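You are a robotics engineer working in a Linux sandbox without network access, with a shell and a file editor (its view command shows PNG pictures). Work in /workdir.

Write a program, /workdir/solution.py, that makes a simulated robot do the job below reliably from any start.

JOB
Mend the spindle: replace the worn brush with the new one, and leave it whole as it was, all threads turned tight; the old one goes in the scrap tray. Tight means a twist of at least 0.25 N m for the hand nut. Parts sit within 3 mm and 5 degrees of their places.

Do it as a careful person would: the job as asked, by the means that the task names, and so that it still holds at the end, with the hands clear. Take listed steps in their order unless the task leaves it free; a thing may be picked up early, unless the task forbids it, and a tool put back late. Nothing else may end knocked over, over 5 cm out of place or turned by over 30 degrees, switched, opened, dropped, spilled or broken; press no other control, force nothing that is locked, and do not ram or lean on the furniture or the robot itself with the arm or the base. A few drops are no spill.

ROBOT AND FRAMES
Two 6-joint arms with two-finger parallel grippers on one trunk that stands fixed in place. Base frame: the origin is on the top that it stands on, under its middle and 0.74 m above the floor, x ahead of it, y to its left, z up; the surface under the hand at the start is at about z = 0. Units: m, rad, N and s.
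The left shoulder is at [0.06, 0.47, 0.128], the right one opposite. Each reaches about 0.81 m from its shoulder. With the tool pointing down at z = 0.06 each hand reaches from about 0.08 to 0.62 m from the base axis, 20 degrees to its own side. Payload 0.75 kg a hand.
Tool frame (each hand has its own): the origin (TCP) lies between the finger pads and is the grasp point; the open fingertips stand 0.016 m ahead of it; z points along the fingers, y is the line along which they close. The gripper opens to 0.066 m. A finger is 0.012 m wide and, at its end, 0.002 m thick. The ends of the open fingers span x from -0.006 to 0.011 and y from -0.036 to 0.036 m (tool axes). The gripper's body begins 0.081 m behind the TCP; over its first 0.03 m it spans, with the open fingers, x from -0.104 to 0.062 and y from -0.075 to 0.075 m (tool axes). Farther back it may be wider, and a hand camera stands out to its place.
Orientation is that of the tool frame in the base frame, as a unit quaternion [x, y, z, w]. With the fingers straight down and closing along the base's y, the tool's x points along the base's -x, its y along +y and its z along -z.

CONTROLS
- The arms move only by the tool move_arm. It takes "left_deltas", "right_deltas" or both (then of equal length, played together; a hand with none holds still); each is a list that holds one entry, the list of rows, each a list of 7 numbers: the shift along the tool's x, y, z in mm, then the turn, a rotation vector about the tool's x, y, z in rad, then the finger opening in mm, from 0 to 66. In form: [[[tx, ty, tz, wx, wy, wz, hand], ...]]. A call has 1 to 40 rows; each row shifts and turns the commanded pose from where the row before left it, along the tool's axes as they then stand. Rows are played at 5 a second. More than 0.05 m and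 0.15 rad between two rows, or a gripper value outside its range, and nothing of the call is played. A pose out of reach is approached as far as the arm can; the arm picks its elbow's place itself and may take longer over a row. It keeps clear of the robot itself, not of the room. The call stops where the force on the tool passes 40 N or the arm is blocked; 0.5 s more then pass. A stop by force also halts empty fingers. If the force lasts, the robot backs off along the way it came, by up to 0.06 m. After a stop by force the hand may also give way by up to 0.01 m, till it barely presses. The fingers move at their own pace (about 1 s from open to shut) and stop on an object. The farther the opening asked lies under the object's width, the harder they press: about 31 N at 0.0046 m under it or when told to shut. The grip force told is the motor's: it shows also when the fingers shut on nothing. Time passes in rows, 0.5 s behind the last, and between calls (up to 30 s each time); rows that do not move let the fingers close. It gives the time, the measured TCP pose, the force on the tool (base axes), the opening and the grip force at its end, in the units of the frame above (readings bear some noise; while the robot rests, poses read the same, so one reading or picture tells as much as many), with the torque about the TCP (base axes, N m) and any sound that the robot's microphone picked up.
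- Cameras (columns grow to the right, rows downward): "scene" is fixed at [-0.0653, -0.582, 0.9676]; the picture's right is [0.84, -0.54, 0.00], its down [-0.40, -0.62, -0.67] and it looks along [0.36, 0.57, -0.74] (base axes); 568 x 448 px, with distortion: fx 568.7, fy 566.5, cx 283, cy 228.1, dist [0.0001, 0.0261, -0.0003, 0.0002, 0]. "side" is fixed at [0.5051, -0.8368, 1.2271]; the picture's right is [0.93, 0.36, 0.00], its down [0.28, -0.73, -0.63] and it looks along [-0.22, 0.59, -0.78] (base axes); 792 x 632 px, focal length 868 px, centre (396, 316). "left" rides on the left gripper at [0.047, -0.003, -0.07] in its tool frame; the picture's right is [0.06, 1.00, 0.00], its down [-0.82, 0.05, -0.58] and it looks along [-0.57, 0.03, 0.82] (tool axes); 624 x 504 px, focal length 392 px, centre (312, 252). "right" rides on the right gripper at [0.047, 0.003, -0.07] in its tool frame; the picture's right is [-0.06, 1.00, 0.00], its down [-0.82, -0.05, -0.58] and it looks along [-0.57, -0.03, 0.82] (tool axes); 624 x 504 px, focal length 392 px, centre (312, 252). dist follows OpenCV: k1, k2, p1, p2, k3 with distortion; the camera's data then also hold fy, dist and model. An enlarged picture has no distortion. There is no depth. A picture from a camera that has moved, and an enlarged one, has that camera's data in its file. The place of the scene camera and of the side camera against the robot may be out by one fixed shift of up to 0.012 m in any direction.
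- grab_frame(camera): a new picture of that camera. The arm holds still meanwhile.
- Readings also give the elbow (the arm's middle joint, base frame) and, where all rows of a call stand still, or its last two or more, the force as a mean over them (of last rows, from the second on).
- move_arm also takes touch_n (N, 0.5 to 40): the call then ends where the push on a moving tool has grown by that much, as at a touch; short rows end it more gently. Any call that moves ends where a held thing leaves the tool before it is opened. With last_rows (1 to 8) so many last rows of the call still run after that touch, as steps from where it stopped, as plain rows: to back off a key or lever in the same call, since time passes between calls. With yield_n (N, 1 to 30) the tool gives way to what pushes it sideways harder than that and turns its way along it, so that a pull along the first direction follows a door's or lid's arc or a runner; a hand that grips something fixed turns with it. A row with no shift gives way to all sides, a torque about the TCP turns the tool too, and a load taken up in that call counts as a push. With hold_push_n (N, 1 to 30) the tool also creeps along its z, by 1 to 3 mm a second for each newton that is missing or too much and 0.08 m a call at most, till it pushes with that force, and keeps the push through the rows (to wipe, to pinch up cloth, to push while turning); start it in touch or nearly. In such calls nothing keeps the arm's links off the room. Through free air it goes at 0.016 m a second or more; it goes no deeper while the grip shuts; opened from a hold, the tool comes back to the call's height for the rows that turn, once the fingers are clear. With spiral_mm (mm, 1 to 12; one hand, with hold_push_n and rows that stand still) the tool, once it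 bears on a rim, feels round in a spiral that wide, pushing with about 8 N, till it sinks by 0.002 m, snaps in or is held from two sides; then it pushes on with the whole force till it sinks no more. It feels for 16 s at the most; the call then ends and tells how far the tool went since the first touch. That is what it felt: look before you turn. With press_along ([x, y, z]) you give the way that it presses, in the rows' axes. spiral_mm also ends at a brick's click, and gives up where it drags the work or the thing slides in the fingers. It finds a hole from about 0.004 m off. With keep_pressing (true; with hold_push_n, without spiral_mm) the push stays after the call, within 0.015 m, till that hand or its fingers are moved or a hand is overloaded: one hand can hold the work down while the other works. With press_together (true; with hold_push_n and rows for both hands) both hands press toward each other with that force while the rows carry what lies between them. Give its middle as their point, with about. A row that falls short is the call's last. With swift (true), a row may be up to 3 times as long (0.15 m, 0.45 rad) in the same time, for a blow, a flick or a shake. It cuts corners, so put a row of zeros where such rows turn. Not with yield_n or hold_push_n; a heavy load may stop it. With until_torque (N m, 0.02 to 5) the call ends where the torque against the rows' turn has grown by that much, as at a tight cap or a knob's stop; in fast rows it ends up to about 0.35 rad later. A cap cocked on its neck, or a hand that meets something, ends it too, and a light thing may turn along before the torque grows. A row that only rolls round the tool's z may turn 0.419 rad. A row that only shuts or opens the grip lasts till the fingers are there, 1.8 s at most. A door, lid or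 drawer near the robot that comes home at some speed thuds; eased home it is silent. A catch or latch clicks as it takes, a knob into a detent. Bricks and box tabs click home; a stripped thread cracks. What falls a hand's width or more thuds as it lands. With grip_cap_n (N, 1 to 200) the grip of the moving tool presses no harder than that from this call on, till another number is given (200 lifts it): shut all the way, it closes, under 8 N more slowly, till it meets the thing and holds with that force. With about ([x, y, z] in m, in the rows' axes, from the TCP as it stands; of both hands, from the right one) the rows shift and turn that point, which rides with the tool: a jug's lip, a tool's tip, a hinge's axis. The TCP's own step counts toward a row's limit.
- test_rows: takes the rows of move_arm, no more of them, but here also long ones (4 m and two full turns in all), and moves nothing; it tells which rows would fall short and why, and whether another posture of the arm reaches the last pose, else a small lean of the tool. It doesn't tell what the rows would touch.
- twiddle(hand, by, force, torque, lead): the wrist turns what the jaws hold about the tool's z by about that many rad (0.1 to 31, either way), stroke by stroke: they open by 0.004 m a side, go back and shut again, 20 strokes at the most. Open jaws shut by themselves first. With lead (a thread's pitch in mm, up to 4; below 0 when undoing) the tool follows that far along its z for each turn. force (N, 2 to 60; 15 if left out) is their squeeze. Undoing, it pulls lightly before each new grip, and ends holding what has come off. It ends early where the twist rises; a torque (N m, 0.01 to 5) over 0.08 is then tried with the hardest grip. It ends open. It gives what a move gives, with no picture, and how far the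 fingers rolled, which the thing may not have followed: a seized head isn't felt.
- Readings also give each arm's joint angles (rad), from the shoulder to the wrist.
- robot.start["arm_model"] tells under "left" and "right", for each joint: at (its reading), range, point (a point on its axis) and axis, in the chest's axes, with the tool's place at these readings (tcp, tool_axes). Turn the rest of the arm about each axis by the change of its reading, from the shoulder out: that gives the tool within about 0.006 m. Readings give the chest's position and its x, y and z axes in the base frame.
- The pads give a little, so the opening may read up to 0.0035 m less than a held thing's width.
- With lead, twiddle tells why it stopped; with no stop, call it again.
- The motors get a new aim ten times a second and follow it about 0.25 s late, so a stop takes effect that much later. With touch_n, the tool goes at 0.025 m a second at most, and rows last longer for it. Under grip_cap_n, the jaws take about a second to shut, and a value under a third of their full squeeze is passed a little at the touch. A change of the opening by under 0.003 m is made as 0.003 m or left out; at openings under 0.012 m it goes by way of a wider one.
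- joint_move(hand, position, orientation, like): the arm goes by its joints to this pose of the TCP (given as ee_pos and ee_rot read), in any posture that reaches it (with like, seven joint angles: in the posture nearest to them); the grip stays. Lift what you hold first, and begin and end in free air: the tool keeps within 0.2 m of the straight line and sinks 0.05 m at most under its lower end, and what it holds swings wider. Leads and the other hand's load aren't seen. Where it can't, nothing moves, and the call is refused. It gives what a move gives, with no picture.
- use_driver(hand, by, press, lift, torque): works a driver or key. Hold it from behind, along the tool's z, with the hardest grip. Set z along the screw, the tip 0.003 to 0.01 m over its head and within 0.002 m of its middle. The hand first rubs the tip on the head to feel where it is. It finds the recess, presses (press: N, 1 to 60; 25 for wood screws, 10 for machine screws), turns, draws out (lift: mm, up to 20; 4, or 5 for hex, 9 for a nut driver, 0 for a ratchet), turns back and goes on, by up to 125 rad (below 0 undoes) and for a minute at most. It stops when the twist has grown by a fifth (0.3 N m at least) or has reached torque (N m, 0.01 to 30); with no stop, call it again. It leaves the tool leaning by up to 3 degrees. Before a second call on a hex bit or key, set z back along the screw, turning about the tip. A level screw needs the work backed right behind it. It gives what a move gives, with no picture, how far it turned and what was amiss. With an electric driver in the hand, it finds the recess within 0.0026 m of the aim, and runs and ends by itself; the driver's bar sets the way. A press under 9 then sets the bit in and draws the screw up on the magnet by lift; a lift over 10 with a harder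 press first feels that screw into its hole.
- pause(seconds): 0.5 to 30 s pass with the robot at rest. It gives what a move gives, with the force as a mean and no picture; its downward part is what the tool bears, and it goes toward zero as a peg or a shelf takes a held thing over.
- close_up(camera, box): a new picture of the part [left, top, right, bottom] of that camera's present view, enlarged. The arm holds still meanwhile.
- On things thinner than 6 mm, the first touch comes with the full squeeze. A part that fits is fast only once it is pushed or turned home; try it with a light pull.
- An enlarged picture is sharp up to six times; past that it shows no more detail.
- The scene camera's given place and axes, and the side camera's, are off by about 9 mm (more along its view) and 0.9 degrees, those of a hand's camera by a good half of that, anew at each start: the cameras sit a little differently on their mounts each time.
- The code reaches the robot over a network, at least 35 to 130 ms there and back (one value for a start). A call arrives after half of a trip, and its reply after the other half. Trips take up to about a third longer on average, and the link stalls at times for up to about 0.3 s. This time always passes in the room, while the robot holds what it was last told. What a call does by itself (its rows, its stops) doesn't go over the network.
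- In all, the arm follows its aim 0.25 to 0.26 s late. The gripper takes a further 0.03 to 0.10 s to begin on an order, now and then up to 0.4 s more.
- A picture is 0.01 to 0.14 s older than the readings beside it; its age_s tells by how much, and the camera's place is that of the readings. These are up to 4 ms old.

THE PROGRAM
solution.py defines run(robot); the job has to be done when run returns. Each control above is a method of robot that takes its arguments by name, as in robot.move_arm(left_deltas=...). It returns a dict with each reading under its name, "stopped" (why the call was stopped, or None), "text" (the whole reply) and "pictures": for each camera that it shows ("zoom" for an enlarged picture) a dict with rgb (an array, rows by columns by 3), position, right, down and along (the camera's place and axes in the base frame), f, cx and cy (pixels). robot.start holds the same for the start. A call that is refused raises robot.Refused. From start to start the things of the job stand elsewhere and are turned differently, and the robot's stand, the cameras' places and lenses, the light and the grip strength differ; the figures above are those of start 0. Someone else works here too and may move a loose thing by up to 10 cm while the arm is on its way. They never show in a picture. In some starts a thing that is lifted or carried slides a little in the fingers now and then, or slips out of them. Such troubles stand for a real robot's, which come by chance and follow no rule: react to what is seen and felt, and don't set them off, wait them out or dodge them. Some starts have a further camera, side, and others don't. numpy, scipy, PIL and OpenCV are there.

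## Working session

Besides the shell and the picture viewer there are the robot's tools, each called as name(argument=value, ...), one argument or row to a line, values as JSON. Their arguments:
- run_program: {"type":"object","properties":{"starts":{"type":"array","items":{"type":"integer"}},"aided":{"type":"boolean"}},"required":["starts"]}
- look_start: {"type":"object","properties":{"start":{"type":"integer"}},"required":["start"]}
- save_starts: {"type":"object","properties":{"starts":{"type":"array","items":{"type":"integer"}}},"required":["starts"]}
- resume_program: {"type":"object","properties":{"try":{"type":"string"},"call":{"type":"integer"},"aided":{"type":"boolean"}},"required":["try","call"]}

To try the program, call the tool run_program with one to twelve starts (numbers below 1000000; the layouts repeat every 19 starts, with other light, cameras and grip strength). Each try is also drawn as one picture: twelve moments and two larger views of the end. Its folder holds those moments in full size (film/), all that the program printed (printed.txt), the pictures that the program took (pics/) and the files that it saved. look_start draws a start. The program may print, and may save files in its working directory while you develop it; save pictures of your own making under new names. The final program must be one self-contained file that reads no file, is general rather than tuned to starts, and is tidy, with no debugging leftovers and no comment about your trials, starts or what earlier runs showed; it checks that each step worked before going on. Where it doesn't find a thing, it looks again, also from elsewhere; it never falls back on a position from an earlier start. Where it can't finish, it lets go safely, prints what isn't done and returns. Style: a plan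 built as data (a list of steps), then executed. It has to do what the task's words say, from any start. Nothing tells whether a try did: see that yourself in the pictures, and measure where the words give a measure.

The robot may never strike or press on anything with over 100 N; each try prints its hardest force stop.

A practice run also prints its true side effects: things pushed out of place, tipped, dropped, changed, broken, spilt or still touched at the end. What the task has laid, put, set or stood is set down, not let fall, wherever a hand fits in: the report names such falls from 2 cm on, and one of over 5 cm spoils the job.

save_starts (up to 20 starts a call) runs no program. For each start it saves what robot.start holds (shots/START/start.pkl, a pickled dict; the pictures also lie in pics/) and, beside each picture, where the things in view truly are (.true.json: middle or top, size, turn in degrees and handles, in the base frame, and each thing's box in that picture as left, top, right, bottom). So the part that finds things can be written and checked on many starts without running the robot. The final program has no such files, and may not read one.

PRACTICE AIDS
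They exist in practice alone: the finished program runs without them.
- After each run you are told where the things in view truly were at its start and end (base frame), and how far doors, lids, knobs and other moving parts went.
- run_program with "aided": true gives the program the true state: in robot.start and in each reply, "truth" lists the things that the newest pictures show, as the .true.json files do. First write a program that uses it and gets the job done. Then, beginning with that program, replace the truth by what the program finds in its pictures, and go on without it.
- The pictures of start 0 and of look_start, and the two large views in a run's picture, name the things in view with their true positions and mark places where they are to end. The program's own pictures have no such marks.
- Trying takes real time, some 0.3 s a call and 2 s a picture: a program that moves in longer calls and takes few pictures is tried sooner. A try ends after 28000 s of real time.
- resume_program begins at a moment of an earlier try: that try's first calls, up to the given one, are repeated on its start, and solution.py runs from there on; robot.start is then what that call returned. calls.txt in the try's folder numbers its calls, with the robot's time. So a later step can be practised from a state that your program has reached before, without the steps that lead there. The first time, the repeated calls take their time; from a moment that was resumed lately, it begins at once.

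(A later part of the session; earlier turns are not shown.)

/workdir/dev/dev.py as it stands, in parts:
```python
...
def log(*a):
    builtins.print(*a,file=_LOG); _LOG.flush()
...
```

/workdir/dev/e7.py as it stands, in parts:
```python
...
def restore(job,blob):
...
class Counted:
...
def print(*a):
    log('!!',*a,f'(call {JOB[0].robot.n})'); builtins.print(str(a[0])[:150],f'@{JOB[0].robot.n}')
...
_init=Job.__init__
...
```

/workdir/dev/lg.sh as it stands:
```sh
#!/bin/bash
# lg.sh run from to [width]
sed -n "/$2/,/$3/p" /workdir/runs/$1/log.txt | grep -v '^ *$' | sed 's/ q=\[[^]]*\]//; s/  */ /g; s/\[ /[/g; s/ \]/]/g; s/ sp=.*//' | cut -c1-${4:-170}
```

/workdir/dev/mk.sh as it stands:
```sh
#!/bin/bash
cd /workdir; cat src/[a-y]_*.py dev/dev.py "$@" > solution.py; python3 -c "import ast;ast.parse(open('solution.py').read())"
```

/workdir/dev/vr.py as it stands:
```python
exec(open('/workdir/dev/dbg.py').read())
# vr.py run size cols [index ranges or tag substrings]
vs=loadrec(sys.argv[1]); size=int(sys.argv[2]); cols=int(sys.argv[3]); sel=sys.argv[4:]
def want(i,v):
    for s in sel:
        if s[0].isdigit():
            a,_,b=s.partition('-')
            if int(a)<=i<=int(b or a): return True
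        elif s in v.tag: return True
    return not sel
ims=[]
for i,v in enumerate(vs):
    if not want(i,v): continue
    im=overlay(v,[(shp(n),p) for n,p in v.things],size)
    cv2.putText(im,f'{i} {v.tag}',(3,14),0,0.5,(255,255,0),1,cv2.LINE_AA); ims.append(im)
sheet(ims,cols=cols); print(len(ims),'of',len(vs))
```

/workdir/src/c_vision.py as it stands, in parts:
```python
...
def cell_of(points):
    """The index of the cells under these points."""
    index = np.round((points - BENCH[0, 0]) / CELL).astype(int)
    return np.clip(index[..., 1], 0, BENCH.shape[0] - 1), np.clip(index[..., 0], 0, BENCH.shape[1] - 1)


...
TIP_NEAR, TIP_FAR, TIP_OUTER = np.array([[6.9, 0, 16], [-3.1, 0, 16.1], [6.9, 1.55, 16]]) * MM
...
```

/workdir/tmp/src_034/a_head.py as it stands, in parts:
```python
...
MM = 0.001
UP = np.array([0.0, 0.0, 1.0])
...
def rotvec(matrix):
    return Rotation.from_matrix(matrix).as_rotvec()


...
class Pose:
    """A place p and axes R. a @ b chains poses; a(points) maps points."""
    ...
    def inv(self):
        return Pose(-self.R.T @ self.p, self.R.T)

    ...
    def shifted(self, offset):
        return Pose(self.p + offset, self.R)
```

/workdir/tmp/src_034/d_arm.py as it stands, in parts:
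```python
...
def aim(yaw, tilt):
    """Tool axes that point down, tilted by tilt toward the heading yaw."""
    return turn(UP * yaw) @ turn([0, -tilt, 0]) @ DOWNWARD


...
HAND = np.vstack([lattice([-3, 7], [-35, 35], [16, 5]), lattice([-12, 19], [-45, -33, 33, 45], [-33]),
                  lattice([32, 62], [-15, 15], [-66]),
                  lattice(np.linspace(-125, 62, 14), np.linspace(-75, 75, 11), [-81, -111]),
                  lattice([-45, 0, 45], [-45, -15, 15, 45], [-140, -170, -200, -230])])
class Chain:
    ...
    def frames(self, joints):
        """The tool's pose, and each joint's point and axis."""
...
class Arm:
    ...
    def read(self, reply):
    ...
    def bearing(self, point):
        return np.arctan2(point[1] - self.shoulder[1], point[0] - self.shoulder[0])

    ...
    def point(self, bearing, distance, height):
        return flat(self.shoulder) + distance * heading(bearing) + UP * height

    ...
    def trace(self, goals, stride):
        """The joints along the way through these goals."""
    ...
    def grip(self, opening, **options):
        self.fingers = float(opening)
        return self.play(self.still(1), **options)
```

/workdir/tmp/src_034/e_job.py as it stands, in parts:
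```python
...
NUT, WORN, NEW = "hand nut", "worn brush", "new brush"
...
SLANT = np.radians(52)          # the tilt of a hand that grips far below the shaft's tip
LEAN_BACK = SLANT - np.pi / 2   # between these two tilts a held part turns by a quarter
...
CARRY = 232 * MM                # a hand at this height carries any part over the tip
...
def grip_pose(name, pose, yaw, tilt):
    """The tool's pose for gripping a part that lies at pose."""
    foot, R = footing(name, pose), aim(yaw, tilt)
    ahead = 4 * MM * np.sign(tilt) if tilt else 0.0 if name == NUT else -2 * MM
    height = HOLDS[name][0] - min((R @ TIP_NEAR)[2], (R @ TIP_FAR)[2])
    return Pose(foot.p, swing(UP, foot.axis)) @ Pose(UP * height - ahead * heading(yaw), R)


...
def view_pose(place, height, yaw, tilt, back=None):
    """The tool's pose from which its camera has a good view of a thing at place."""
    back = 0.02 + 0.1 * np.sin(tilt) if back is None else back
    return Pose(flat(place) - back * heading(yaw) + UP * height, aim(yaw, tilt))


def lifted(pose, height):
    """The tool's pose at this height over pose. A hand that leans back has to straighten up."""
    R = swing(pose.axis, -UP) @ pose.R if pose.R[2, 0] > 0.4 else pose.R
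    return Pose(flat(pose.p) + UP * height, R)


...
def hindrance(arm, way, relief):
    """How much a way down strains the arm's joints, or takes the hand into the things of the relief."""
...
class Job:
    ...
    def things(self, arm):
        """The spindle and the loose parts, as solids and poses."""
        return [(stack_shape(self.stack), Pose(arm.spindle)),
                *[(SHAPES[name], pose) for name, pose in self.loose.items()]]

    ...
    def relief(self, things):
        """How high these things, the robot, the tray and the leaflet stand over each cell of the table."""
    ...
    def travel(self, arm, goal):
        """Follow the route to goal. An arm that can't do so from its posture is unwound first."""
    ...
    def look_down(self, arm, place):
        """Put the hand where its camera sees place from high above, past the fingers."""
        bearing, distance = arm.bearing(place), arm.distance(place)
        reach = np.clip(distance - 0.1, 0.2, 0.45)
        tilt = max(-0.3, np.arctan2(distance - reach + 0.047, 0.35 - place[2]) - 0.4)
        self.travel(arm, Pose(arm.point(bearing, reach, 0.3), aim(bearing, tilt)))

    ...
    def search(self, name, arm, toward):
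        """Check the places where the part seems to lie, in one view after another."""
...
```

run_program(
  starts=[75,85],
  aided=true,
)

```text
start 75: the program ran to its end; ended at 619 s after 187 calls; force stops 0; side effects: none; picture: runs/036_start75/film.png
truly, at the start (base frame, m): new brush middle [0.21, -0.09, 0.016], turned 79.0 degrees; felt disc middle [0.28, 0.15, 0.1], turned -90.0 degrees; cotton mop middle [0.28, 0.15, 0.131], turned -90.0 degrees; clamp flange middle [0.28, 0.15, 0.155], turned -90.0 degrees; hand nut middle [0.28, 0.15, 0.174], turned -90.0 degrees; worn brush middle [0.28, 0.15, 0.056], turned -90.0 degrees; scrap tray top [0.44, -0.225, 0.004], turned -90.0 degrees; leaflet middle [0.505, 0.18, 0.133], turned -76.0 degrees; scrap tray middle [0.44, -0.225, 0.013], turned -90.0 degrees
truly, at the end (base frame, m): new brush middle [0.21, -0.09, 0.016], turned 79.0 degrees; felt disc middle [0.28, 0.15, 0.101], turned -90.0 degrees; cotton mop middle [0.28, 0.15, 0.132], turned -90.0 degrees; clamp flange middle [0.28, 0.15, 0.156], turned -90.0 degrees; hand nut middle [0.171, 0.388, 0.011], turned -50.0 degrees; worn brush middle [0.28, 0.15, 0.056], turned -90.0 degrees; scrap tray top [0.44, -0.225, 0.004], turned -90.0 degrees; leaflet middle [0.505, 0.18, 0.133], turned -76.0 degrees; scrap tray middle [0.44, -0.225, 0.013], turned -90.0 degrees
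Trying to take off the hand nut: the hand nut slipped out of the fingers. @89
Trying to take off the hand nut: the left hand fell short of [0.17 0.39 0.05]. @106
Trying to take off the hand nut: the left hand fell short of [0.17 0.39 0.05]. @118
Trying to take off the hand nut: the left hand fell short of [0.17 0.39 0.05]. @132
Trying to take off the hand nut: the left hand fell short of [0.17 0.38 0.04]. @144
Trying to take off the hand nut: the left hand fell short of [0.17 0.38 0.04]. @156
Trying to take off the hand nut: the left hand fell short of [0.17 0.38 0.04]. @168
Trying to take off the hand nut: the fingers did not close on the hand nut. @186
Not done: take off the hand nut; take off the clamp flange; take off the cotton mop; take off the felt disc; take off the spacer; put the worn brush i @187

start 85: the program ran to its end; ended at 707 s after 360 calls; force stops 0; side effects: none; picture: runs/036_start85/film.png
truly, at the start (base frame, m): new brush middle [0.235, -0.048, 0.016], turned -58.0 degrees; felt disc middle [0.28, 0.15, 0.1], turned -90.0 degrees; cotton mop middle [0.28, 0.15, 0.131], turned -90.0 degrees; clamp flange middle [0.28, 0.15, 0.155], turned -90.0 degrees; hand nut middle [0.28, 0.15, 0.174], turned -90.0 degrees; worn brush middle [0.28, 0.15, 0.056], turned -90.0 degrees; scrap tray top [0.315, -0.267, 0.004], turned 39.0 degrees; leaflet middle [0.505, 0.173, 0.133], turned -108.0 degrees; scrap tray middle [0.315, -0.267, 0.013], turned 39.0 degrees
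truly, at the end (base frame, m): new brush middle [0.28, 0.151, 0.056], turned -58.0 degrees; felt disc middle [0.28, 0.15, 0.101], turned -92.0 degrees; cotton mop middle [0.28, 0.15, 0.131], turned -92.0 degrees; clamp flange middle [0.28, 0.15, 0.155], turned -78.0 degrees; hand nut middle [0.28, 0.15, 0.174], turned -60.0 degrees; worn brush middle [0.317, -0.262, 0.02], turned -113.0 degrees; scrap tray top [0.315, -0.267, 0.004], turned 39.0 degrees; scrap tray middle [0.315, -0.267, 0.013], turned 39.0 degrees; leaflet middle [0.505, 0.173, 0.133], turned -108.0 degrees
The spindle is mended. @360
```

```bash
cd /workdir && dev/lg.sh 036_start75 "draw_off" "call 132" 230 | cut -c1-260; dev/lg.sh 036_start75 "call 168" "call 186" 230; python3 dev/vr.py 036_start75 330 4 9-20
```

```text
 L draw_off*@S t=176 p=[0.6 0.3 199.7] F=[1. -2. 0.] Tz=0.01 o=37.8 miss [0.6 0.4 3.7] 0.3
 #13 see_held share=0.93 n=105 p=[283.2 152.4 199.4] d=[0. 0.5 -0.3] lean=[-0.06 0.39]
 L travel* t=187 p=[296.8 485.9 42.9] F=[1. 0. 0.] Tz=0.02 o=0.0 stopped in row 7 (left hand): the held thing left the tool; the commanded pose is now the measured one
 heard: thud | stopped in row 7 (left hand): the held thing left the tool; the commanded pose is now the measured one miss [-3.1 1. 2.9] 0.5
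!! Trying to take off the hand nut: the hand nut slipped out of the fingers. (call 89)
 L regain grip t=189 p=[297.1 485.8 64.6] F=[-1. 0. -0.] Tz=0.00 o=65.9 
 L rise t=191 p=[297.2 485.3 242.5] F=[-0. -0. -3.] Tz=-0.03 o=65.9 miss [0.2 -0.4 0.5] 0.6
 L travel t=193 p=[257.7 486.6 334.1] F=[0. -1. -2.] Tz=0.03 o=65.9 miss [-1.7 3.2 4.1] 0.5
 L travel t=206 p=[231.2 574.9 327.1] F=[-2. -1. -3.] Tz=-0.04 o=65.9 miss [2.6 -2.5 -2.9] 0.6
 L travel t=220 p=[506.3 527.5 301.8] F=[-4. -1. -3.] Tz=0.01 o=65.9 miss [-0.3 2.8 1.8] 0.1
 #14 identify like=0.01 up=1.00 share=0.00 n=0 p=[715.1 550.3 0.] d=[0. 0. 0.] lean=[0. 0.]
 L travel t=226 p=[326.1 831.7 299.5] F=[-5. -6. -5.] Tz=0.01 o=65.9 miss [0.2 -1.2 -0.5] 0.3
 #15 identify like=0.15 up=1.00 share=0.00 n=0 p=[387. 916.2 0.] d=[0. 0. 0.] lean=[0. 0.]
 L travel t=236 p=[242. 386.9 331.2] F=[-2. 1. -3.] Tz=0.02 o=65.9 miss [0.6 0.8 1.2] 0.2
 L travel t=249 p=[223.1 355.8 298.7] F=[0. -0. 2.] Tz=-0.04 o=65.9 miss [0.4 2. -1.3] 0.3
 #16 identify like=0.54 up=1.00 share=0.99 n=143 p=[173.6 388. 4.7] d=[-0.4 -0.7 4.7] lean=[1.15 -0.01]
 #17 fit_nut share=0.96 n=146 p=[173.3 388. 4.] d=[-0.3 0.1 -0.7] lean=[1.88 -0.1]
 #18 fit_nut share=0.98 n=160 p=[173.2 388. 4.2] d=[-0.4 0. -0.5] lean=[2.03 -0.07]
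 #19 fit_nut share=0.91 n=146 p=[173.2 388. 4.] d=[-0.4 0. -0.7] lean=[1.98 0.01]
 GRIP hand nut up=1 at [174. 388. 4.] axis [0. 0. 1.] -> left yaw-b 0.14 tilt 0 None cost 1.2
 L travel t=258 p=[156.4 393.9 102.1] F=[1. 0. 2.] Tz=0.00 o=65.9 miss [-0.4 -3. -1.7] 0.4
 #20 see_loose share=1.00 n=159 p=[172.9 388.4 0.8] d=[-1.6 0.7 -3.] lean=[-0.15 -0.09]
 #21 fit_nut share=1.00 n=159 p=[172.9 388.4 0.8] d=[-0. -0. 0.] lean=[-0.15 -0.08]
 #22 fit_nut share=1.00 n=159 p=[172.9 388.4 0.8] d=[-0. 0. 0.] lean=[-0.15 -0.09]
 #23 fit_nut share=1.00 n=159 p=[172.9 388.4 0.8] d=[-0. 0. -0.] lean=[-0.14 -0.08]
 L grasp t=260 p=[157.6 393. 98.2] F=[-0. 1. 3.] Tz=0.00 o=65.9 miss [-15. 4.3 52.7] 0.6
!! Trying to take off the hand nut: the left hand fell short of [0.17 0.39 0.05]. (call 106)
 L rise t=262 p=[155.2 394.6 244.2] F=[-0. 1. -3.] Tz=-0.01 o=65.9 miss [-2.4 1.5 2.2] 0.6
 L travel t=264 p=[221.2 354.2 327.7] F=[-1. 0. -3.] Tz=0.01 o=65.9 miss [-1.1 0.9 -2.3] 0.6
 L travel t=275 p=[259.6 444.4 328.8] F=[-2. -0. -4.] Tz=-0.02 o=65.9 miss [1.2 -1. -1.2] 0.2
 L travel t=289 p=[487.3 601.1 300.3] F=[-4. -1. -3.] Tz=0.01 o=65.9 miss [-2.2 -2.6 0.3] 0.1
 #24 identify like=0.00 up=1.00 share=0.00 n=0 p=[696.2 668. 0.] d=[0. 0. 0.] lean=[0. 0.]
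 L travel t=296 p=[226.5 358.3 299.9] F=[-2. 1. -3.] Tz=0.03 o=65.9 miss [2.2 2.2 -0.1] 0.2
 #25 identify like=0.53 up=1.00 share=0.98 n=161 p=[173.3 388. 3.5] d=[-2.2 -2. 3.5] lean=[2.94 0.55]
 #26 fit_nut share=0.98 n=161 p=[173.2 388. 3.5] d=[-0. 0. 0.] lean=[3.06 0.51]
 #27 fit_nut share=0.98 n=160 p=[173.2 388. 3.6] d=[-0. 0. 0.1] lean=[3.07 0.5]
 #28 fit_nut share=0.98 n=161 p=[173.2 388. 3.5] d=[-0.1 0. -0.] lean=[3.07 0.51]
 GRIP hand nut up=1 at [175. 388. 3.] axis [0. 0. 1.] -> left yaw-b 0.15 tilt 0 None cost 3.2
 L travel t=304 p=[158.1 398.5 102.8] F=[0. -0. 2.] Tz=0.02 o=65.9 miss [1. 1.4 -0.5] 0.1
 #29 see_loose share=1.00 n=159 p=[172.7 388.9 0.4] d=[-2.2 0.9 -2.9] lean=[-0.15 -0.13]
 #30 fit_nut share=1.00 n=159 p=[172.7 388.9 0.4] d=[-0. 0. 0.] lean=[-0.14 -0.13]
 #31 fit_nut share=1.00 n=159 p=[172.7 388.9 0.4] d=[0. 0. 0.] lean=[-0.16 -0.13]
 #32 fit_nut share=1.00 n=159 p=[172.7 388.9 0.4] d=[0. 0. -0.] lean=[-0.16 -0.14]
 L grasp t=305 p=[158.9 397.8 97.9] F=[0. 0. 2.] Tz=-0.02 o=65.9 miss [-13.6 8.8 52.5] 0.1
!! Trying to take off the hand nut: the left hand fell short of [0.17 0.39 0.05]. (call 118)
 L rise t=307 p=[157.6 396.6 242.7] F=[-0. 1. -3.] Tz=-0.03 o=65.9 miss [-1.3 -1.2 0.7] 0.5
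 L travel t=309 p=[227.4 354.1 328.] F=[-1. 1. -3.] Tz=-0.01 o=65.9 miss [4.6 0.1 -2.] 0.2
 L travel t=324 p=[490.6 366.8 301.4] F=[-5. 1. -3.] Tz=0.00 o=65.9 miss [-7.2 0.6 1.4] 0.2
 #33 identify like=0.05 up=1.00 share=0.00 n=0 p=[673.7 324.4 0.] d=[0. 0. 0.] lean=[0. 0.]
 L travel t=347 p=[262.9 444.5 330.1] F=[3. -0. 2.] Tz=0.05 o=65.9 miss [4.5 -1.7 0.1] 0.2
 L travel t=361 p=[486.8 606.8 298.6] F=[-5. -1. -3.] Tz=0.02 o=65.9 miss [-2.3 1.4 -1.4] 0.1
 #34 identify like=0.01 up=1.00 share=0.00 n=0 p=[694.8 670.2 0.] d=[0. 0. 0.] lean=[0. 0.]
 L travel t=369 p=[225.8 357.2 300.3] F=[-2. 1. -3.] Tz=0.00 o=65.9 miss [1.3 0.8 0.3] 0.1
 #35 identify like=0.53 up=1.00 share=0.98 n=142 p=[174.4 388.9 3.2] d=[-0.7 -1.6 3.2] lean=[1.51 -2.25]
 #36 fit_nut share=0.98 n=161 p=[174.5 388.9 3.1] d=[0.1 0.1 -0.1] lean=[1.3 -2.41]
 #37 fit_nut share=1.00 n=145 p=[174.6 388.9 3.3] d=[0.1 0. 0.1] lean=[1.16 -2.28]
 #38 fit_nut share=0.99 n=162 p=[174.5 388.9 3.1] d=[0.1 0.1 -0.1] lean=[1.29 -2.4]
 GRIP hand nut up=1 at [175. 387. 3.] axis [0. 0. 1.] -> left yaw-b 0.14 tilt 0 None cost 9.1
 L travel t=378 p=[158.8 397.7 104.3] F=[-1. 0. 2.] Tz=0.01 o=65.9 miss [1.3 1.4 1.5] 0.2
 #39 see_loose share=1.00 n=159 p=[173.1 388.5 0.] d=[-2.1 1.5 -2.8] lean=[-0.25 -0.05]
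 #40 fit_nut share=1.00 n=159 p=[173.1 388.5 0.] d=[0. -0. -0.] lean=[-0.24 -0.04]
 #41 fit_nut share=1.00 n=159 p=[173.1 388.5 0.] d=[0. -0. 0.] lean=[-0.25 -0.04]
 #42 fit_nut share=1.00 n=159 p=[173.1 388.5 0.] d=[-0. -0. -0.] lean=[-0.24 -0.03]
 L grasp t=380 p=[160.4 397.1 98.] F=[-0. -0. 2.] Tz=-0.02 o=65.9 miss [-12.6 8.5 52.9] 0.3
!! Trying to take off the hand nut: the left hand fell short of [0.17 0.39 0.05]. (call 132)
!! Trying to take off the hand nut: the left hand fell short of [0.17 0.38 0.04]. (call 168)
 L rise t=554 p=[155. 351.2 241.1] F=[-1. -1. -2.] Tz=0.03 o=65.9 miss [0.1 -0.7 -0.9] 0.8
 L travel t=559 p=[222.4 352.4 329.4] F=[-2. 1. -3.] Tz=-0.07 o=65.9 miss [0.4 -0.5 -0.6] 0.7
 L travel t=570 p=[259.1 445.3 330.2] F=[-2. 0. -3.] Tz=-0.02 o=65.9 miss [0.8 0.4 0.2] 0.3
 L travel t=585 p=[487. 605. 301.1] F=[-4. -1. -3.] Tz=-0.02 o=65.9 miss [-2.4 0.7 1.1] 0.5
 #70 identify like=0.01 up=1.00 share=0.00 n=0 p=[695.1 668.7 0.] d=[0. 0. 0.] lean=[0. 0.]
 L travel t=592 p=[225.6 359.7 300.1] F=[-2. 1. -3.] Tz=0.00 o=65.9 miss [1. 3.2 0.1] 0.3
 #71 identify like=0.53 up=1.00 share=0.98 n=161 p=[174.7 386.3 3.2] d=[-2.9 -2.6 3.2] lean=[2.79 1.08]
 #72 fit_nut share=0.99 n=143 p=[174.7 386.4 2.9] d=[-0. 0.1 -0.3] lean=[2.81 0.93]
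 #73 fit_nut share=0.99 n=143 p=[174.6 386.4 2.9] d=[-0.1 0.1 -0.3] lean=[2.95 0.95]
 #74 fit_nut share=0.99 n=144 p=[174.6 386.4 2.9] d=[-0.1 0.1 -0.3] lean=[2.94 0.9]
 GRIP hand nut up=1 at [176. 387. 3.] axis [0. 0. 1.] -> left yaw-b 0.93 tilt -38 -38 cost 18.3
 L travel t=602 p=[216.6 394.9 100.6] F=[0. 0. 1.] Tz=-0.03 o=65.9 miss [0.9 -4.6 -2.2] 0.5
 #75 see_loose share=0.81 n=132 p=[170.6 387.6 -4.] d=[-5.5 0.8 -6.8] lean=[8.98 4.31]
 #76 identify like=0.53 up=1.00 share=0.89 n=147 p=[174.6 389.1 -1.6] d=[-1.5 2.3 -4.4] lean=[-0.32 0.43]
 #77 fit_nut share=0.88 n=145 p=[174.6 389.1 -1.6] d=[-0. 0. -0.] lean=[-0.29 0.4]
 #78 fit_nut share=0.88 n=145 p=[174.6 389.2 -1.5] d=[0. 0.1 0.1] lean=[-0.37 0.27]
 #79 fit_nut share=0.88 n=145 p=[174.6 389.1 -1.6] d=[0. 0. 0.] lean=[-0.31 0.36]
 L grasp t=610 p=[194. 398.6 43.1] F=[1. 0. -0.] Tz=-0.05 o=65.9 miss [16. 8.2 0.8] 0.2
 L grasp t=611 p=[194. 398.6 43.1] F=[2. 1. 0.] Tz=-0.08 o=65.9 miss [16. 8.2 15.8] 0.2
 L grasp t=612 p=[194. 398.6 43.1] F=[2. 1. 0.] Tz=-0.02 o=65.9 miss [16. 8.2 23.8] 0.2
 L grasp settle t=612 p=[194. 398.6 43.1] F=[2. 0. 1.] Tz=-0.07 o=65.9 miss [16. 8.2 25.8] 0.2
 L grasp settle t=613 p=[194. 398.6 43.1] F=[2. -0. 0.] Tz=-0.08 o=65.9 miss [16. 8.2 25.8] 0.2
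 L close_on grip t=615 p=[194. 398.4 43.2] F=[2. 1. 1.] Tz=-0.05 o=0.0 
 L close_on grip t=616 p=[194. 398.3 43.2] F=[1. -0. 1.] Tz=-0.03 o=65.9 
!! Trying to take off the hand nut: the fingers did not close on the hand nut. (call 186)
12 of 80
```

View /workdir/runs/036_start75/film.png

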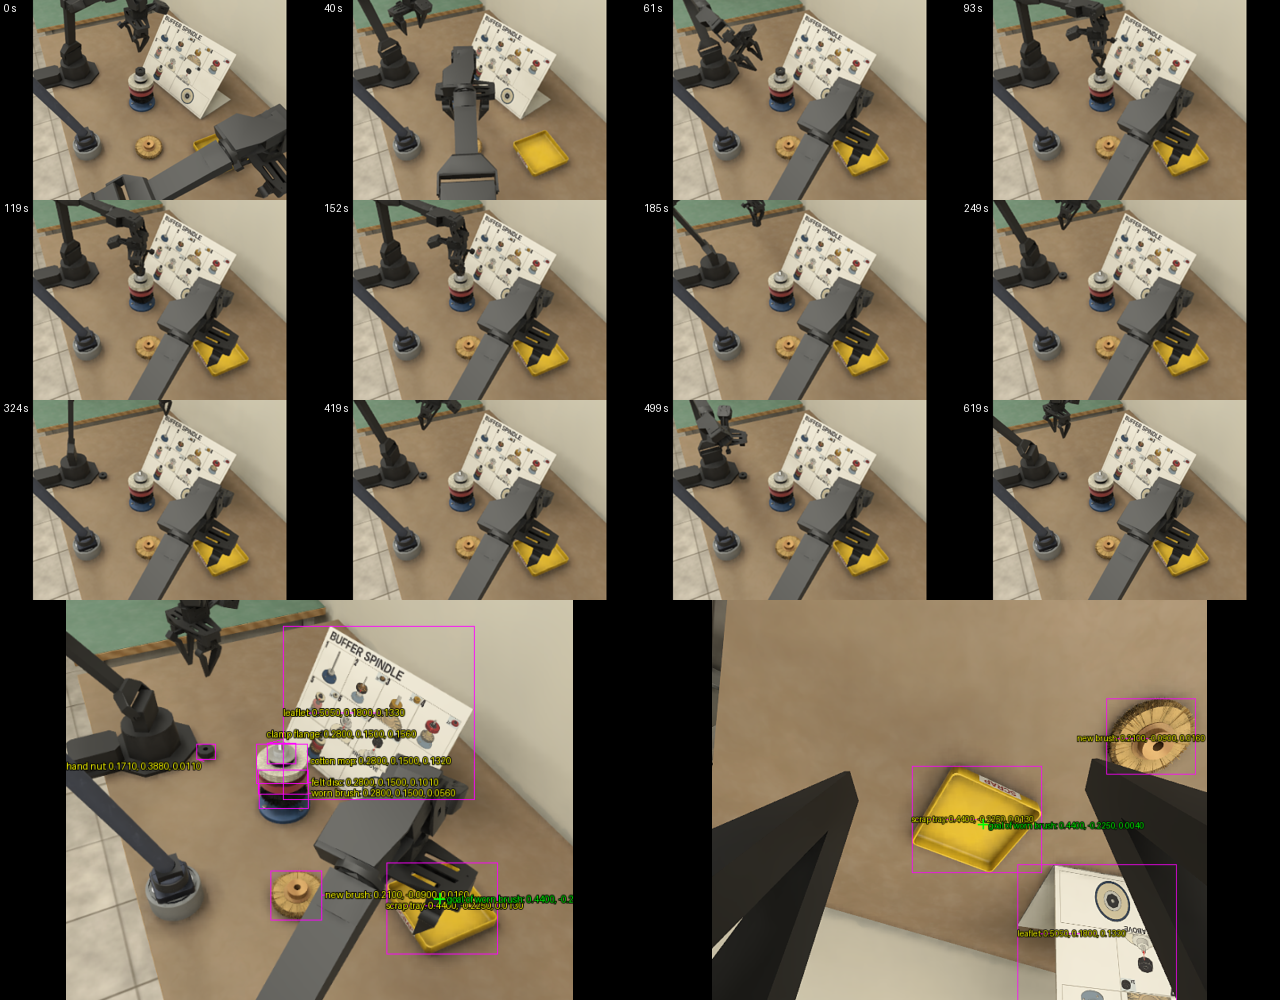

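```bash
cd /workdir && echo "036_start75" > tmp/resume.txt && cat > dev/e12.py <<'E'

def probe(job):
    arm=job.near; R=job.robot
    pose=Pose([0.173,0.388,0.0]); b=arm.bearing(pose.p)
    job.look_down(arm,pose.p)
    first=True
    for tilt in (0.0,LEAN_BACK,-0.35,SLANT,0.4):
        for off in (0,0.8,1.57,-0.8,-1.57,2.3,-2.3,2.8):
            yaw=b+off; goal=grip_pose(NUT,pose,yaw,tilt)
            try: P=arm.trace([lifted(goal,CARRY),goal.shifted(0.06*UP),goal],0.045)
            except OutOfReach as e: log('tilt %.2f off %.2f'%(tilt,off),'own model: no'); continue
            rows,_=arm.rows(P)
            if len(rows)>40:
                F=[arm.chain.frames(q)[0] for q in P[np.linspace(0,len(P)-1,30).astype(int)]]
                rows=[[*(s.p/MM),*rotvec(s.R),66] for s in (a.inv@c for a,c in zip(F,F[1:]))]
            t0=time.time(); r=R.test_rows(left_deltas=[[[float(v) for v in row] for row in rows]])
            if first: log(r.keys(),{k:v for k,v in r.items() if k!='text'}); first=False
            log('tilt %.2f off %.2f n=%d dt=%.1f'%(tilt,off,len(rows),time.time()-t0),P[-1],r['text'][:900])
import time
def run(robot):
    job=Job(Counted(robot)); probe(job)
E
dev/mk.sh dev/e7.py dev/e12.py
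```

```text
(no output)
```

resume_program(
  try="036_start75",
  call=89,
  aided=true,
)

```text
start 75: the program ran to its end; ended at 201 s after 41 calls; force stops 0; side effects: none; picture: runs/037_start75/film.png
truly, at the start (base frame, m): new brush middle [0.21, -0.09, 0.016], turned 79.0 degrees; felt disc middle [0.28, 0.15, 0.1], turned -90.0 degrees; cotton mop middle [0.28, 0.15, 0.131], turned -90.0 degrees; clamp flange middle [0.28, 0.15, 0.155], turned -90.0 degrees; hand nut middle [0.28, 0.15, 0.174], turned -90.0 degrees; worn brush middle [0.28, 0.15, 0.056], turned -90.0 degrees; scrap tray top [0.44, -0.225, 0.004], turned -90.0 degrees; leaflet middle [0.505, 0.18, 0.133], turned -76.0 degrees; scrap tray middle [0.44, -0.225, 0.013], turned -90.0 degrees
truly, at the end (base frame, m): new brush middle [0.21, -0.09, 0.016], turned 79.0 degrees; felt disc middle [0.28, 0.15, 0.101], turned -90.0 degrees; cotton mop middle [0.28, 0.15, 0.132], turned -90.0 degrees; clamp flange middle [0.28, 0.15, 0.156], turned -90.0 degrees; hand nut middle [0.171, 0.388, 0.011], turned -50.0 degrees; worn brush middle [0.28, 0.15, 0.056], turned -90.0 degrees; scrap tray top [0.44, -0.225, 0.004], turned -90.0 degrees; leaflet middle [0.505, 0.18, 0.133], turned -76.0 degrees; scrap tray middle [0.44, -0.225, 0.013], turned -90.0 degrees
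```

```bash
cd /workdir && cut -c1-520 runs/037_start75/log.txt
```

```text
resumed 0.0 /workdir/runs/036_start75 r89 1
  L regain grip            t=190 p=[297.1 485.9  64.3] F=[-1.  0. -0.] Tz=0.01 o=65.9 q=[0.03 1.   0.04] 
  L rise                   t=192 p=[297.4 485.2 242.2] F=[ 0. -1. -2.] Tz=0.01 o=65.9 q=[0.03 1.64 0.04]  miss [ 0.4 -0.6  0.2] 0.5
  L travel                 t=196 p=[223.  353.5 301.7] F=[-2.  2. -3.] Tz=0.02 o=65.9 q=[0.02 2.09 0.04]  miss [1.1 0.9 1.7] 0.1
dict_keys(['stopped', 'text', 'every row is in reach', 'truth', 'pictures']) {'stopped': None, 'every row is in reach': '', 'truth': [{'name': 'new brush', 'centre': [0.21, -0.09, 0.016], 'size': [0.102, 0.102, 0.031], 'yaw': 79.0, 'tilt': 0, 'foot_top_z': [0.0, 0.031]}, {'name': 'felt disc', 'centre': [0.28, 0.15, 0.101], 'size': [0.102, 0.102, 0.031], 'yaw': -90.0, 'tilt': 0, 'foot_top_z': [0.085, 0.116]}, {'name': 'cotton mop', 'centre': [0.28, 0.15, 0.132], 'size': [0.102, 0.102, 0.031], 'yaw': -90.0, 'tilt': 0
tilt 0.00 off 0.00 n=9 dt=0.3 [ 0.62 -0.47  2.77  0.02  0.85  0.04] every row is in reach
tilt 0.00 off 0.80 n=14 dt=0.1 [ 0.62 -0.47  2.77  0.02  0.85  0.84] left hand would fall short: row 12, 13, 14 (row 12: the arm would meet the robot's body; short by 0.019 m and 0.0 rad; no clear posture reaches the last pose from here)
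tilt 0.00 off 1.57 n=20 dt=0.1 [ 0.62 -0.47  2.77  0.02  0.85  1.61] left hand would fall short: row 18, 19, 20 (row 18: the arm would meet the robot's body; short by 0.016 m and 0.0 rad; no clear posture reaches the last pose from here)
tilt 0.00 off -0.80 n=14 dt=0.1 [ 0.62 -0.47  2.77  0.02  0.85 -0.76] left hand would fall short: row 12, 13, 14 (row 12: the arm would meet the robot's body; short by 0.018 m and 0.0 rad; no clear posture reaches the last pose from here)
tilt 0.00 off -1.57 n=20 dt=0.2 [ 0.62 -0.47  2.77  0.02  0.85 -1.53] left hand would fall short: row 18, 19, 20 (row 18: the arm would meet the robot's body; short by 0.016 m and 0.0 rad; no clear posture reaches the last pose from here)
tilt 0.00 off 2.30 n=26 dt=0.1 [ 0.62 -0.47  2.77  0.02  0.85  2.34] left hand would fall short: row 24, 25, 26 (row 24: the arm would meet the robot's body; short by 0.014 m and 0.0 rad; no clear posture reaches the last pose from here)
tilt 0.00 off -2.30 n=26 dt=0.2 [ 0.62 -0.47  2.77  0.02  0.85 -2.26] left hand would fall short: row 24, 25, 26 (row 24: the arm would meet the robot's body; short by 0.017 m and 0.0 rad; no clear posture reaches the last pose from here)
tilt 0.00 off 2.80 n=30 dt=0.2 [ 0.62 -0.47  2.77  0.02  0.85  2.84] left hand would fall short: row 30 (row 30: the arm would meet the robot's body; short by 0.019 m and 0.0 rad; no clear posture reaches the last pose from here; it does with the tool turned by [0.035, 0.262, 0.0] rad about the base axes)
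tilt -0.66 off 0.00 n=11 dt=0.4 [0.63 0.11 2.4  0.02 1.31 0.04] every row is in reach
tilt -0.66 off 0.80 n=16 dt=0.2 [0.24 0.06 2.48 0.29 1.25 0.29] left hand would fall short: row 14, 15, 16 (row 14: the arm would meet the robot's body; short by 0.014 m and 0.07 rad; no clear posture reaches the last pose from here)
tilt -0.66 off 1.57 n=22 dt=0.2 [-0.12 -0.09  2.67  0.55  1.12  0.49] left hand would fall short: row 20, 21, 22 (row 20: the arm would meet the robot's body; short by 0.016 m and 0.07 rad; no clear posture reaches the last pose from here)
tilt -0.66 off -0.80 n=16 dt=0.2 [ 1.01  0.05  2.48 -0.25  1.25 -0.2 ] left hand would fall short: row 14, 15, 16 (row 14: the arm would meet the robot's body; short by 0.016 m and 0.07 rad; no clear posture reaches the last pose from here; it does with the tool turned by [-0.087, 0.401, 0.332] rad about the base axes)
tilt -0.66 off -1.57 n=22 dt=0.2 [ 1.37 -0.1   2.68 -0.51  1.12 -0.4 ] left hand would fall short: row 20, 21, 22 (row 20: the arm would meet the robot's body; short by 0.019 m and 0.087 rad; no clear posture reaches the last pose from here)
tilt -0.66 off 2.30 n=28 dt=0.2 [-0.43 -0.37  2.93  0.8   1.    0.71] left hand would fall short: row 26, 27, 28 (row 26: the arm would meet the robot's body; short by 0.011 m and 0.052 rad; no clear posture reaches the last pose from here)
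tilt -0.66 off -2.30 n=28 dt=0.2 [ 1.68 -0.37  2.93 -0.76  0.99 -0.62] left hand would fall short: row 25, 26, 27, 28 (row 25: the arm would meet the robot's body; short by 0.003 m and 0.017 rad; no clear posture reaches the last pose from here)
tilt -0.66 off 2.80 n=32 dt=0.2 [-0.53 -0.8   3.11  0.86  0.99  1.14] left hand would fall short: row 29, 30, 31, 32 (row 29: the arm would meet the robot's body; short by 0.011 m and 0.052 rad; no clear posture reaches the last pose from here)
tilt -0.35 off 0.00 n=8 dt=0.2 [ 0.62 -0.15  2.56  0.02  1.09  0.04] every row is in reach
tilt -0.35 off 0.80 n=13 dt=0.2 [ 0.36 -0.2   2.61  0.22  1.05  0.44] left hand would fall short: row 11, 12, 13 (row 11: the arm would meet the robot's body; short by 0.017 m and 0.0 rad; no clear posture reaches the last pose from here)
tilt -0.35 off 1.57 n=20 dt=0.1 [ 0.14 -0.34  2.74  0.4   0.96  0.87] left hand would fall short: row 18, 19, 20 (row 18: the arm would meet the robot's body; short by 0.014 m and 0.0 rad; no clear posture reaches the last pose from here)
tilt -0.35 off -0.80 n=13 dt=0.1 [ 0.89 -0.2   2.61 -0.18  1.05 -0.36] left hand would fall short: row 11, 12, 13 (row 11: the arm would meet the robot's body; short by 0.015 m and 0.0 rad; no clear posture reaches the last pose from here)
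tilt -0.35 off -1.57 n=20 dt=0.1 [ 1.11 -0.35  2.74 -0.36  0.96 -0.79] left hand would fall short: row 18, 19, 20 (row 18: the arm would meet the robot's body; short by 0.017 m and 0.0 rad; no clear posture reaches the last pose from here)
tilt -0.35 off 2.30 n=26 dt=0.2 [ 0.08 -0.58  2.89  0.5   0.84  1.47] left hand would fall short: row 24, 25, 26 (row 24: the arm would meet the robot's body; short by 0.006 m and 0.0 rad; no clear posture reaches the last pose from here)
tilt -0.35 off -2.30 n=26 dt=0.2 [ 1.16 -0.59  2.89 -0.46  0.84 -1.39] left hand would fall short: row 24, 25, 26 (row 24: the arm would meet the robot's body; short by 0.018 m and 0.0 rad; no clear posture reaches the last pose from here)
tilt -0.35 off 2.80 n=30 dt=0.2 [ 0.28 -0.79  2.97  0.36  0.72  2.27] left hand would fall short: row 28, 29, 30 (row 28: the arm would meet the robot's body; short by 0.025 m and 0.0 rad; no clear posture reaches the last pose from here)
tilt 0.91 off 0.00 own model: no
tilt 0.91 off 0.80 n=19 dt=0.2 [ 1.98 -0.08  2.93 -0.83  1.09  2.92] left hand would fall short: row 15, 16, 17, 18, 19 (row 15: the arm would meet the robot's body; short by 0.012 m and 0.0 rad; no clear posture reaches the last pose from here)
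tilt 0.91 off 1.57 n=23 dt=0.1 [ 1.49  0.12  2.61 -0.56  1.25  2.91] left hand would fall short: row 21, 22, 23 (row 21: the arm would meet the robot's body; short by 0.02 m and 0.0 rad; no clear posture reaches the last pose from here)
tilt 0.91 off -0.80 n=19 dt=0.1 [-0.72 -0.07  2.93  0.86  1.09 -2.83] left hand would fall short: row 16, 17, 18, 19 (row 16: the arm would meet the robot's body; short by 0.037 m and 0.0 rad; no clear posture reaches the last pose from here)
tilt 0.91 off -1.57 n=23 dt=0.1 [-0.24  0.12  2.61  0.59  1.25 -2.82] left hand would fall short: row 21, 22, 23 (row 21: the arm would meet the robot's body; short by 0.015 m and 0.0 rad; no clear posture reaches the last pose from here)
tilt 0.91 off 2.30 n=27 dt=0.1 [ 1.08  0.24  2.39 -0.29  1.4   3.  ] left hand would fall short: row 25, 26, 27 (row 25: the arm would meet the robot's body; short by 0.018 m and 0.0 rad; no clear posture reaches the last pose from here; it does with the tool turned by [-0.209, 0.087, 0.14] rad about the base axes)
tilt 0.91 off -2.30 n=27 dt=0.2 [ 0.17  0.24  2.38  0.32  1.4  -2.91] left hand would fall short: row 25, 26, 27 (row 25: the arm would meet the robot's body; short by 0.015 m and 0.0 rad; no clear posture reaches the last pose from here; it does with the tool turned by [0.157, 0.052, -0.209] rad about the base axes)
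tilt 0.91 off 2.80 own model: no
tilt 0.40 off 0.00 n=12 dt=0.2 [ 0.62 -0.92  3.01  0.03  0.66  0.03] left hand would fall short: row 11, 12 (row 11: the arm would meet the robot's body; short by 0.015 m and 0.0 rad; no clear posture reaches the last pose from here; it does with the tool turned by [0.279, 0.436, -0.017] rad about the base axes)
tilt 0.40 off 0.80 n=16 dt=0.1 [ 1.25 -0.6   2.91 -0.52  0.86  1.83] left hand would fall short: row 14, 15, 16 (row 14: the arm would meet the robot's body; short by 0.018 m and 0.0 rad; no clear posture reaches the last pose from here)
tilt 0.40 off 1.57 n=21 dt=0.1 [ 1.16 -0.32  2.73 -0.4   0.99  2.42] left hand would fall short: row 19, 20, 21 (row 19: the arm would meet the robot's body; short by 0.018 m and 0.0 rad; no clear posture reaches the last pose from here)
tilt 0.40 off -0.80 n=15 dt=0.1 [-0.   -0.6   2.9   0.56  0.86 -1.75] left hand would fall short: row 13, 14, 15 (row 13: the arm would meet the robot's body; short by 0.014 m and 0.0 rad; no clear posture reaches the last pose from here)
tilt 0.40 off -1.57 n=21 dt=0.1 [ 0.09 -0.31  2.73  0.44  0.99 -2.34] left hand would fall short: row 19, 20, 21 (row 19: the arm would meet the robot's body; short by 0.015 m and 0.0 rad; no clear posture reaches the last pose from here)
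tilt 0.40 off 2.30 n=27 dt=0.2 [ 0.93 -0.17  2.59 -0.21  1.09  2.79] left hand would fall short: row 25, 26, 27 (row 25: the arm would meet the robot's body; short by 0.012 m and 0.0 rad; no clear posture reaches the last pose from here; it does with the tool turned by [-0.07, 0.471, 0.209] rad about the base axes)
tilt 0.40 off -2.30 n=26 dt=0.2 [ 0.32 -0.17  2.59  0.25  1.09 -2.71] left hand would fall short: row 24, 25, 26 (row 24: the arm would meet the robot's body; short by 0.014 m and 0.0 rad; no clear posture reaches the last pose from here)
tilt 0.40 off 2.80 n=30 dt=0.1 [ 0.75 -0.13  2.54 -0.07  1.12  3.03] every row is in reach
```

```bash
cd /workdir && cat > dev/e12.py <<'E'
import re
def probe(job):
    arm=job.near; R=job.robot
    job.travel(arm,Pose(arm.point(0,0.22,0.12),aim(0,0)))
    def test(poses,opening):
        rows=[[*(s.p/MM),*rotvec(s.R),opening] for s in (a.inv@c for a,c in zip([arm.read_tool]+poses,poses))]
        return R.test_rows(left_deltas=[[[float(v) for v in row] for row in rows]])['text']
    for opening in (66,0):
      arm.grip(opening)
      for b in (0,-0.39,-0.785):
        for tilt,off in ((0.0,0),(-0.35,0),(LEAN_BACK,0),(0,1.57),(SLANT,2.9)):
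            out=[]
            for h in (4,12,20,30,40,60,90):
                Rm=aim(b+off,tilt); tip=(TIP_NEAR+TIP_FAR)/2
                rs=np.arange(0.2,0.085,-0.003)
                t=test([Pose(arm.point(b,r,h*MM)-Rm@tip,Rm) for r in rs],opening)
                m=re.search(r'short: row (\d+)',t); out.append(round(rs[int(m.group(1))-1]*1000+3) if m else 0)
            log('open',opening,'b %.2f tilt %.2f off %.2f'%(b,tilt,off),out)
def run(robot):
    job=Job(Counted(robot)); probe(job)
E
dev/mk.sh dev/e7.py dev/e12.py
```

```text
(no output)
```

resume_program(
  try="036_start75",
  call=89,
  aided=true,
)

```text
start 75: the program ran to its end; ended at 222 s after 215 calls; force stops 0; side effects: none; picture: runs/038_start75/film.png
truly, at the start (base frame, m): new brush middle [0.21, -0.09, 0.016], turned 79.0 degrees; felt disc middle [0.28, 0.15, 0.1], turned -90.0 degrees; cotton mop middle [0.28, 0.15, 0.131], turned -90.0 degrees; clamp flange middle [0.28, 0.15, 0.155], turned -90.0 degrees; hand nut middle [0.28, 0.15, 0.174], turned -90.0 degrees; worn brush middle [0.28, 0.15, 0.056], turned -90.0 degrees; scrap tray top [0.44, -0.225, 0.004], turned -90.0 degrees; leaflet middle [0.505, 0.18, 0.133], turned -76.0 degrees; scrap tray middle [0.44, -0.225, 0.013], turned -90.0 degrees
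truly, at the end (base frame, m): new brush middle [0.21, -0.09, 0.016], turned 79.0 degrees; felt disc middle [0.28, 0.15, 0.101], turned -90.0 degrees; cotton mop middle [0.28, 0.15, 0.132], turned -90.0 degrees; clamp flange middle [0.28, 0.15, 0.156], turned -90.0 degrees; hand nut middle [0.223, 0.488, 0.011], turned -40.0 degrees; worn brush middle [0.28, 0.15, 0.056], turned -90.0 degrees; scrap tray top [0.44, -0.225, 0.004], turned -90.0 degrees; leaflet middle [0.505, 0.18, 0.133], turned -76.0 degrees; scrap tray middle [0.44, -0.225, 0.013], turned -90.0 degrees
```

```bash
cd /workdir && cut -c1-200 runs/038_start75/log.txt
```

```text
resumed 0.30000000000001137 /workdir/runs/036_start75 r89 1
  L regain grip            t=189 p=[297.1 486.3  60.1] F=[ 1. -0.  2.] Tz=-0.02 o=65.7 q=[0.03 0.98 0.03] 
  L rise                   t=191 p=[297.  482.6 240.7] F=[ 1.  0. -2.] Tz=0.01 o=65.7 q=[0.03 1.64 0.05]  miss [-0.1 -3.7 -1.3] 0.4
  L travel                 t=193 p=[278.6 471.9 123.6] F=[0. 1. 2.] Tz=-0.01 o=65.7 q=[0.02 1.24 0.03]  miss [-1.3  1.9  3.6] 0.3
  L probe grip             t=194 p=[278.6 471.9 123.6] F=[ 0. -0.  2.] Tz=-0.03 o=65.7 q=[0.02 1.24 0.03] 
open 66 b 0.00 tilt 0.00 off 0.00 [131, 131, 131, 125, 122, 119, 0]
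open 66 b 0.00 tilt -0.35 off 0.00 [107, 110, 110, 113, 113, 113, 98]
open 66 b 0.00 tilt -0.66 off 0.00 [98, 104, 107, 113, 113, 113, 101]
open 66 b 0.00 tilt 0.00 off 1.57 [167, 167, 167, 167, 164, 152, 104]
open 66 b 0.00 tilt 0.91 off 2.90 [152, 152, 137, 137, 134, 122, 113]
open 66 b -0.39 tilt 0.00 off 0.00 [131, 131, 131, 125, 122, 119, 0]
open 66 b -0.39 tilt -0.35 off 0.00 [107, 110, 110, 113, 116, 116, 0]
open 66 b -0.39 tilt -0.66 off 0.00 [98, 104, 107, 113, 113, 113, 89]
open 66 b -0.39 tilt 0.00 off 1.57 [173, 173, 170, 170, 167, 158, 101]
open 66 b -0.39 tilt 0.91 off 2.90 [152, 146, 143, 140, 128, 122, 116]
open 66 b -0.79 tilt 0.00 off 0.00 [131, 131, 131, 125, 122, 119, 89]
open 66 b -0.79 tilt -0.35 off 0.00 [107, 107, 110, 113, 113, 113, 0]
open 66 b -0.79 tilt -0.66 off 0.00 [98, 104, 107, 113, 113, 113, 0]
open 66 b -0.79 tilt 0.00 off 1.57 [173, 173, 170, 170, 167, 158, 107]
open 66 b -0.79 tilt 0.91 off 2.90 [152, 146, 140, 137, 128, 119, 110]
  L probe grip             t=209 p=[278.3 471.3 122.7] F=[ 1. -0.  2.] Tz=0.00 o=0.0 q=[0.02 1.24 0.03] 
open 0 b 0.00 tilt 0.00 off 0.00 [131, 134, 134, 128, 122, 116, 0]
open 0 b 0.00 tilt -0.35 off 0.00 [110, 110, 110, 107, 110, 110, 0]
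open 0 b 0.00 tilt -0.66 off 0.00 [98, 101, 104, 107, 107, 107, 0]
open 0 b 0.00 tilt 0.00 off 1.57 [137, 137, 134, 131, 128, 116, 0]
open 0 b 0.00 tilt 0.91 off 2.90 [152, 149, 137, 134, 131, 119, 104]
open 0 b -0.39 tilt 0.00 off 0.00 [137, 137, 137, 131, 128, 125, 0]
open 0 b -0.39 tilt -0.35 off 0.00 [113, 116, 116, 116, 119, 119, 0]
open 0 b -0.39 tilt -0.66 off 0.00 [104, 107, 113, 119, 119, 119, 0]
open 0 b -0.39 tilt 0.00 off 1.57 [137, 137, 137, 137, 134, 125, 0]
open 0 b -0.39 tilt 0.91 off 2.90 [152, 146, 143, 134, 128, 119, 110]
open 0 b -0.79 tilt 0.00 off 0.00 [140, 140, 137, 131, 128, 125, 0]
open 0 b -0.79 tilt -0.35 off 0.00 [113, 113, 116, 119, 119, 119, 0]
open 0 b -0.79 tilt -0.66 off 0.00 [107, 110, 113, 119, 119, 119, 0]
open 0 b -0.79 tilt 0.00 off 1.57 [140, 137, 137, 137, 134, 125, 0]
open 0 b -0.79 tilt 0.91 off 2.90 [152, 146, 140, 137, 125, 119, 113]
```

```bash
cd /workdir && grep -E "GRIP|!!" runs/036_start75/log.txt; cat > dev/t20.py <<'E'
import sys,pickle,numpy as np,os
os.chdir('/workdir/tmp')
src=''.join(open(f'/workdir/src/{f}').read() for f in sorted(os.listdir('/workdir/src')))+open('/workdir/dev/dev.py').read()+open('/workdir/dev/e7.py').read()
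exec(src)
def load(run,key):
    old=pickle.load(open(f'/workdir/runs/{run}/states.pkl','rb'))
    class R: start=old['start']; n=0
    job=Job.__new__(Job); _init(job,R); restore(job,old[key][1]); JOB[0]=job; return job
E
python3 - <<'E'
exec(open('/workdir/dev/t20.py').read())
job=load('036_start75','r89'); arm=job.near; rel=job.relief(job.things(arm))
for p in ([0.174,0.388,0.003],[0.168,0.409,0.0]):
  pose=Pose(p); b=arm.bearing(pose.p)
  for tilt in (0,-0.35,LEAN_BACK):
    yaw=b+0.14
    way=[view_pose(pose.p,0.1,yaw,tilt),grip_pose(NUT,pose,yaw,tilt)]
    pts=way[1](HAND); d=rel[cell_of(pts)]-pts[:,2]
    builtins.print(tilt,hindrance(arm,way,rel),HAND[d>0]*1000,d[d>0])
E
```

```text
!! Trying to take off the hand nut: the hand nut slipped out of the fingers. (call 89)
  GRIP hand nut up=1 at [174. 388.   4.] axis [0. 0. 1.] -> left yaw-b 0.14 tilt 0 None cost 1.2
!! Trying to take off the hand nut: the left hand fell short of [0.17 0.39 0.05]. (call 106)
  GRIP hand nut up=1 at [175. 388.   3.] axis [0. 0. 1.] -> left yaw-b 0.15 tilt 0 None cost 3.2
!! Trying to take off the hand nut: the left hand fell short of [0.17 0.39 0.05]. (call 118)
  GRIP hand nut up=1 at [175. 387.   3.] axis [0. 0. 1.] -> left yaw-b 0.14 tilt 0 None cost 9.1
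!! Trying to take off the hand nut: the left hand fell short of [0.17 0.39 0.05]. (call 132)
  GRIP hand nut up=1 at [175. 387.   3.] axis [0. 0. 1.] -> left yaw-b 1.72 tilt 52 52 cost 17.7
!! Trying to take off the hand nut: the left hand fell short of [0.17 0.38 0.04]. (call 144)
  GRIP hand nut up=1 at [176. 387.   3.] axis [0. 0. 1.] -> left yaw-b 1.72 tilt 52 52 cost 16.4
!! Trying to take off the hand nut: the left hand fell short of [0.17 0.38 0.04]. (call 156)
  GRIP hand nut up=1 at [176. 386.   3.] axis [0. 0. 1.] -> left yaw-b -1.42 tilt -38 -38 cost 19.1
!! Trying to take off the hand nut: the left hand fell short of [0.17 0.38 0.04]. (call 168)
  GRIP hand nut up=1 at [176. 387.   3.] axis [0. 0. 1.] -> left yaw-b 0.93 tilt -38 -38 cost 18.3
!! Trying to take off the hand nut: the fingers did not close on the hand nut. (call 186)
!! Not done: take off the hand nut; take off the clamp flange; take off the cotton mop; take off the felt disc; take off the spacer; put the worn brush in the scrap tray; put on the new brush; put on the spacer; put on the felt disc; put on the cotton mop; put on the clamp flange; start the hand nut on its thread; turn the hand nut tight; check the spindle and draw the hands back. (call 187)
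0 1.1196620345716957 [] []
-0.35 0.0 [] []
-0.6632251157578452 55.0 [] []
0 71.63372469385789 [[  62.  -15.  -66.]
 [  62.   15.  -66.]
 [  62.  -15.  -81.]
 [  62.  -15. -111.]
 [  62.    0.  -81.]
 [  62.    0. -111.]
 [  62.   15.  -81.]
 [  62.   15. -111.]
 [  62.   30.  -81.]
 [  62.   30. -111.]
 [  62.   45.  -81.]
 [  62.   45. -111.]
 [  62.   60.  -81.]
 [  62.   60. -111.]] [0.06 0.06 0.05 0.02 0.05 0.02 0.05 0.02 0.05 0.02 0.05 0.02 0.05 0.02]
-0.35 0.0 [] []
-0.6632251157578452 15.0 [] []
```

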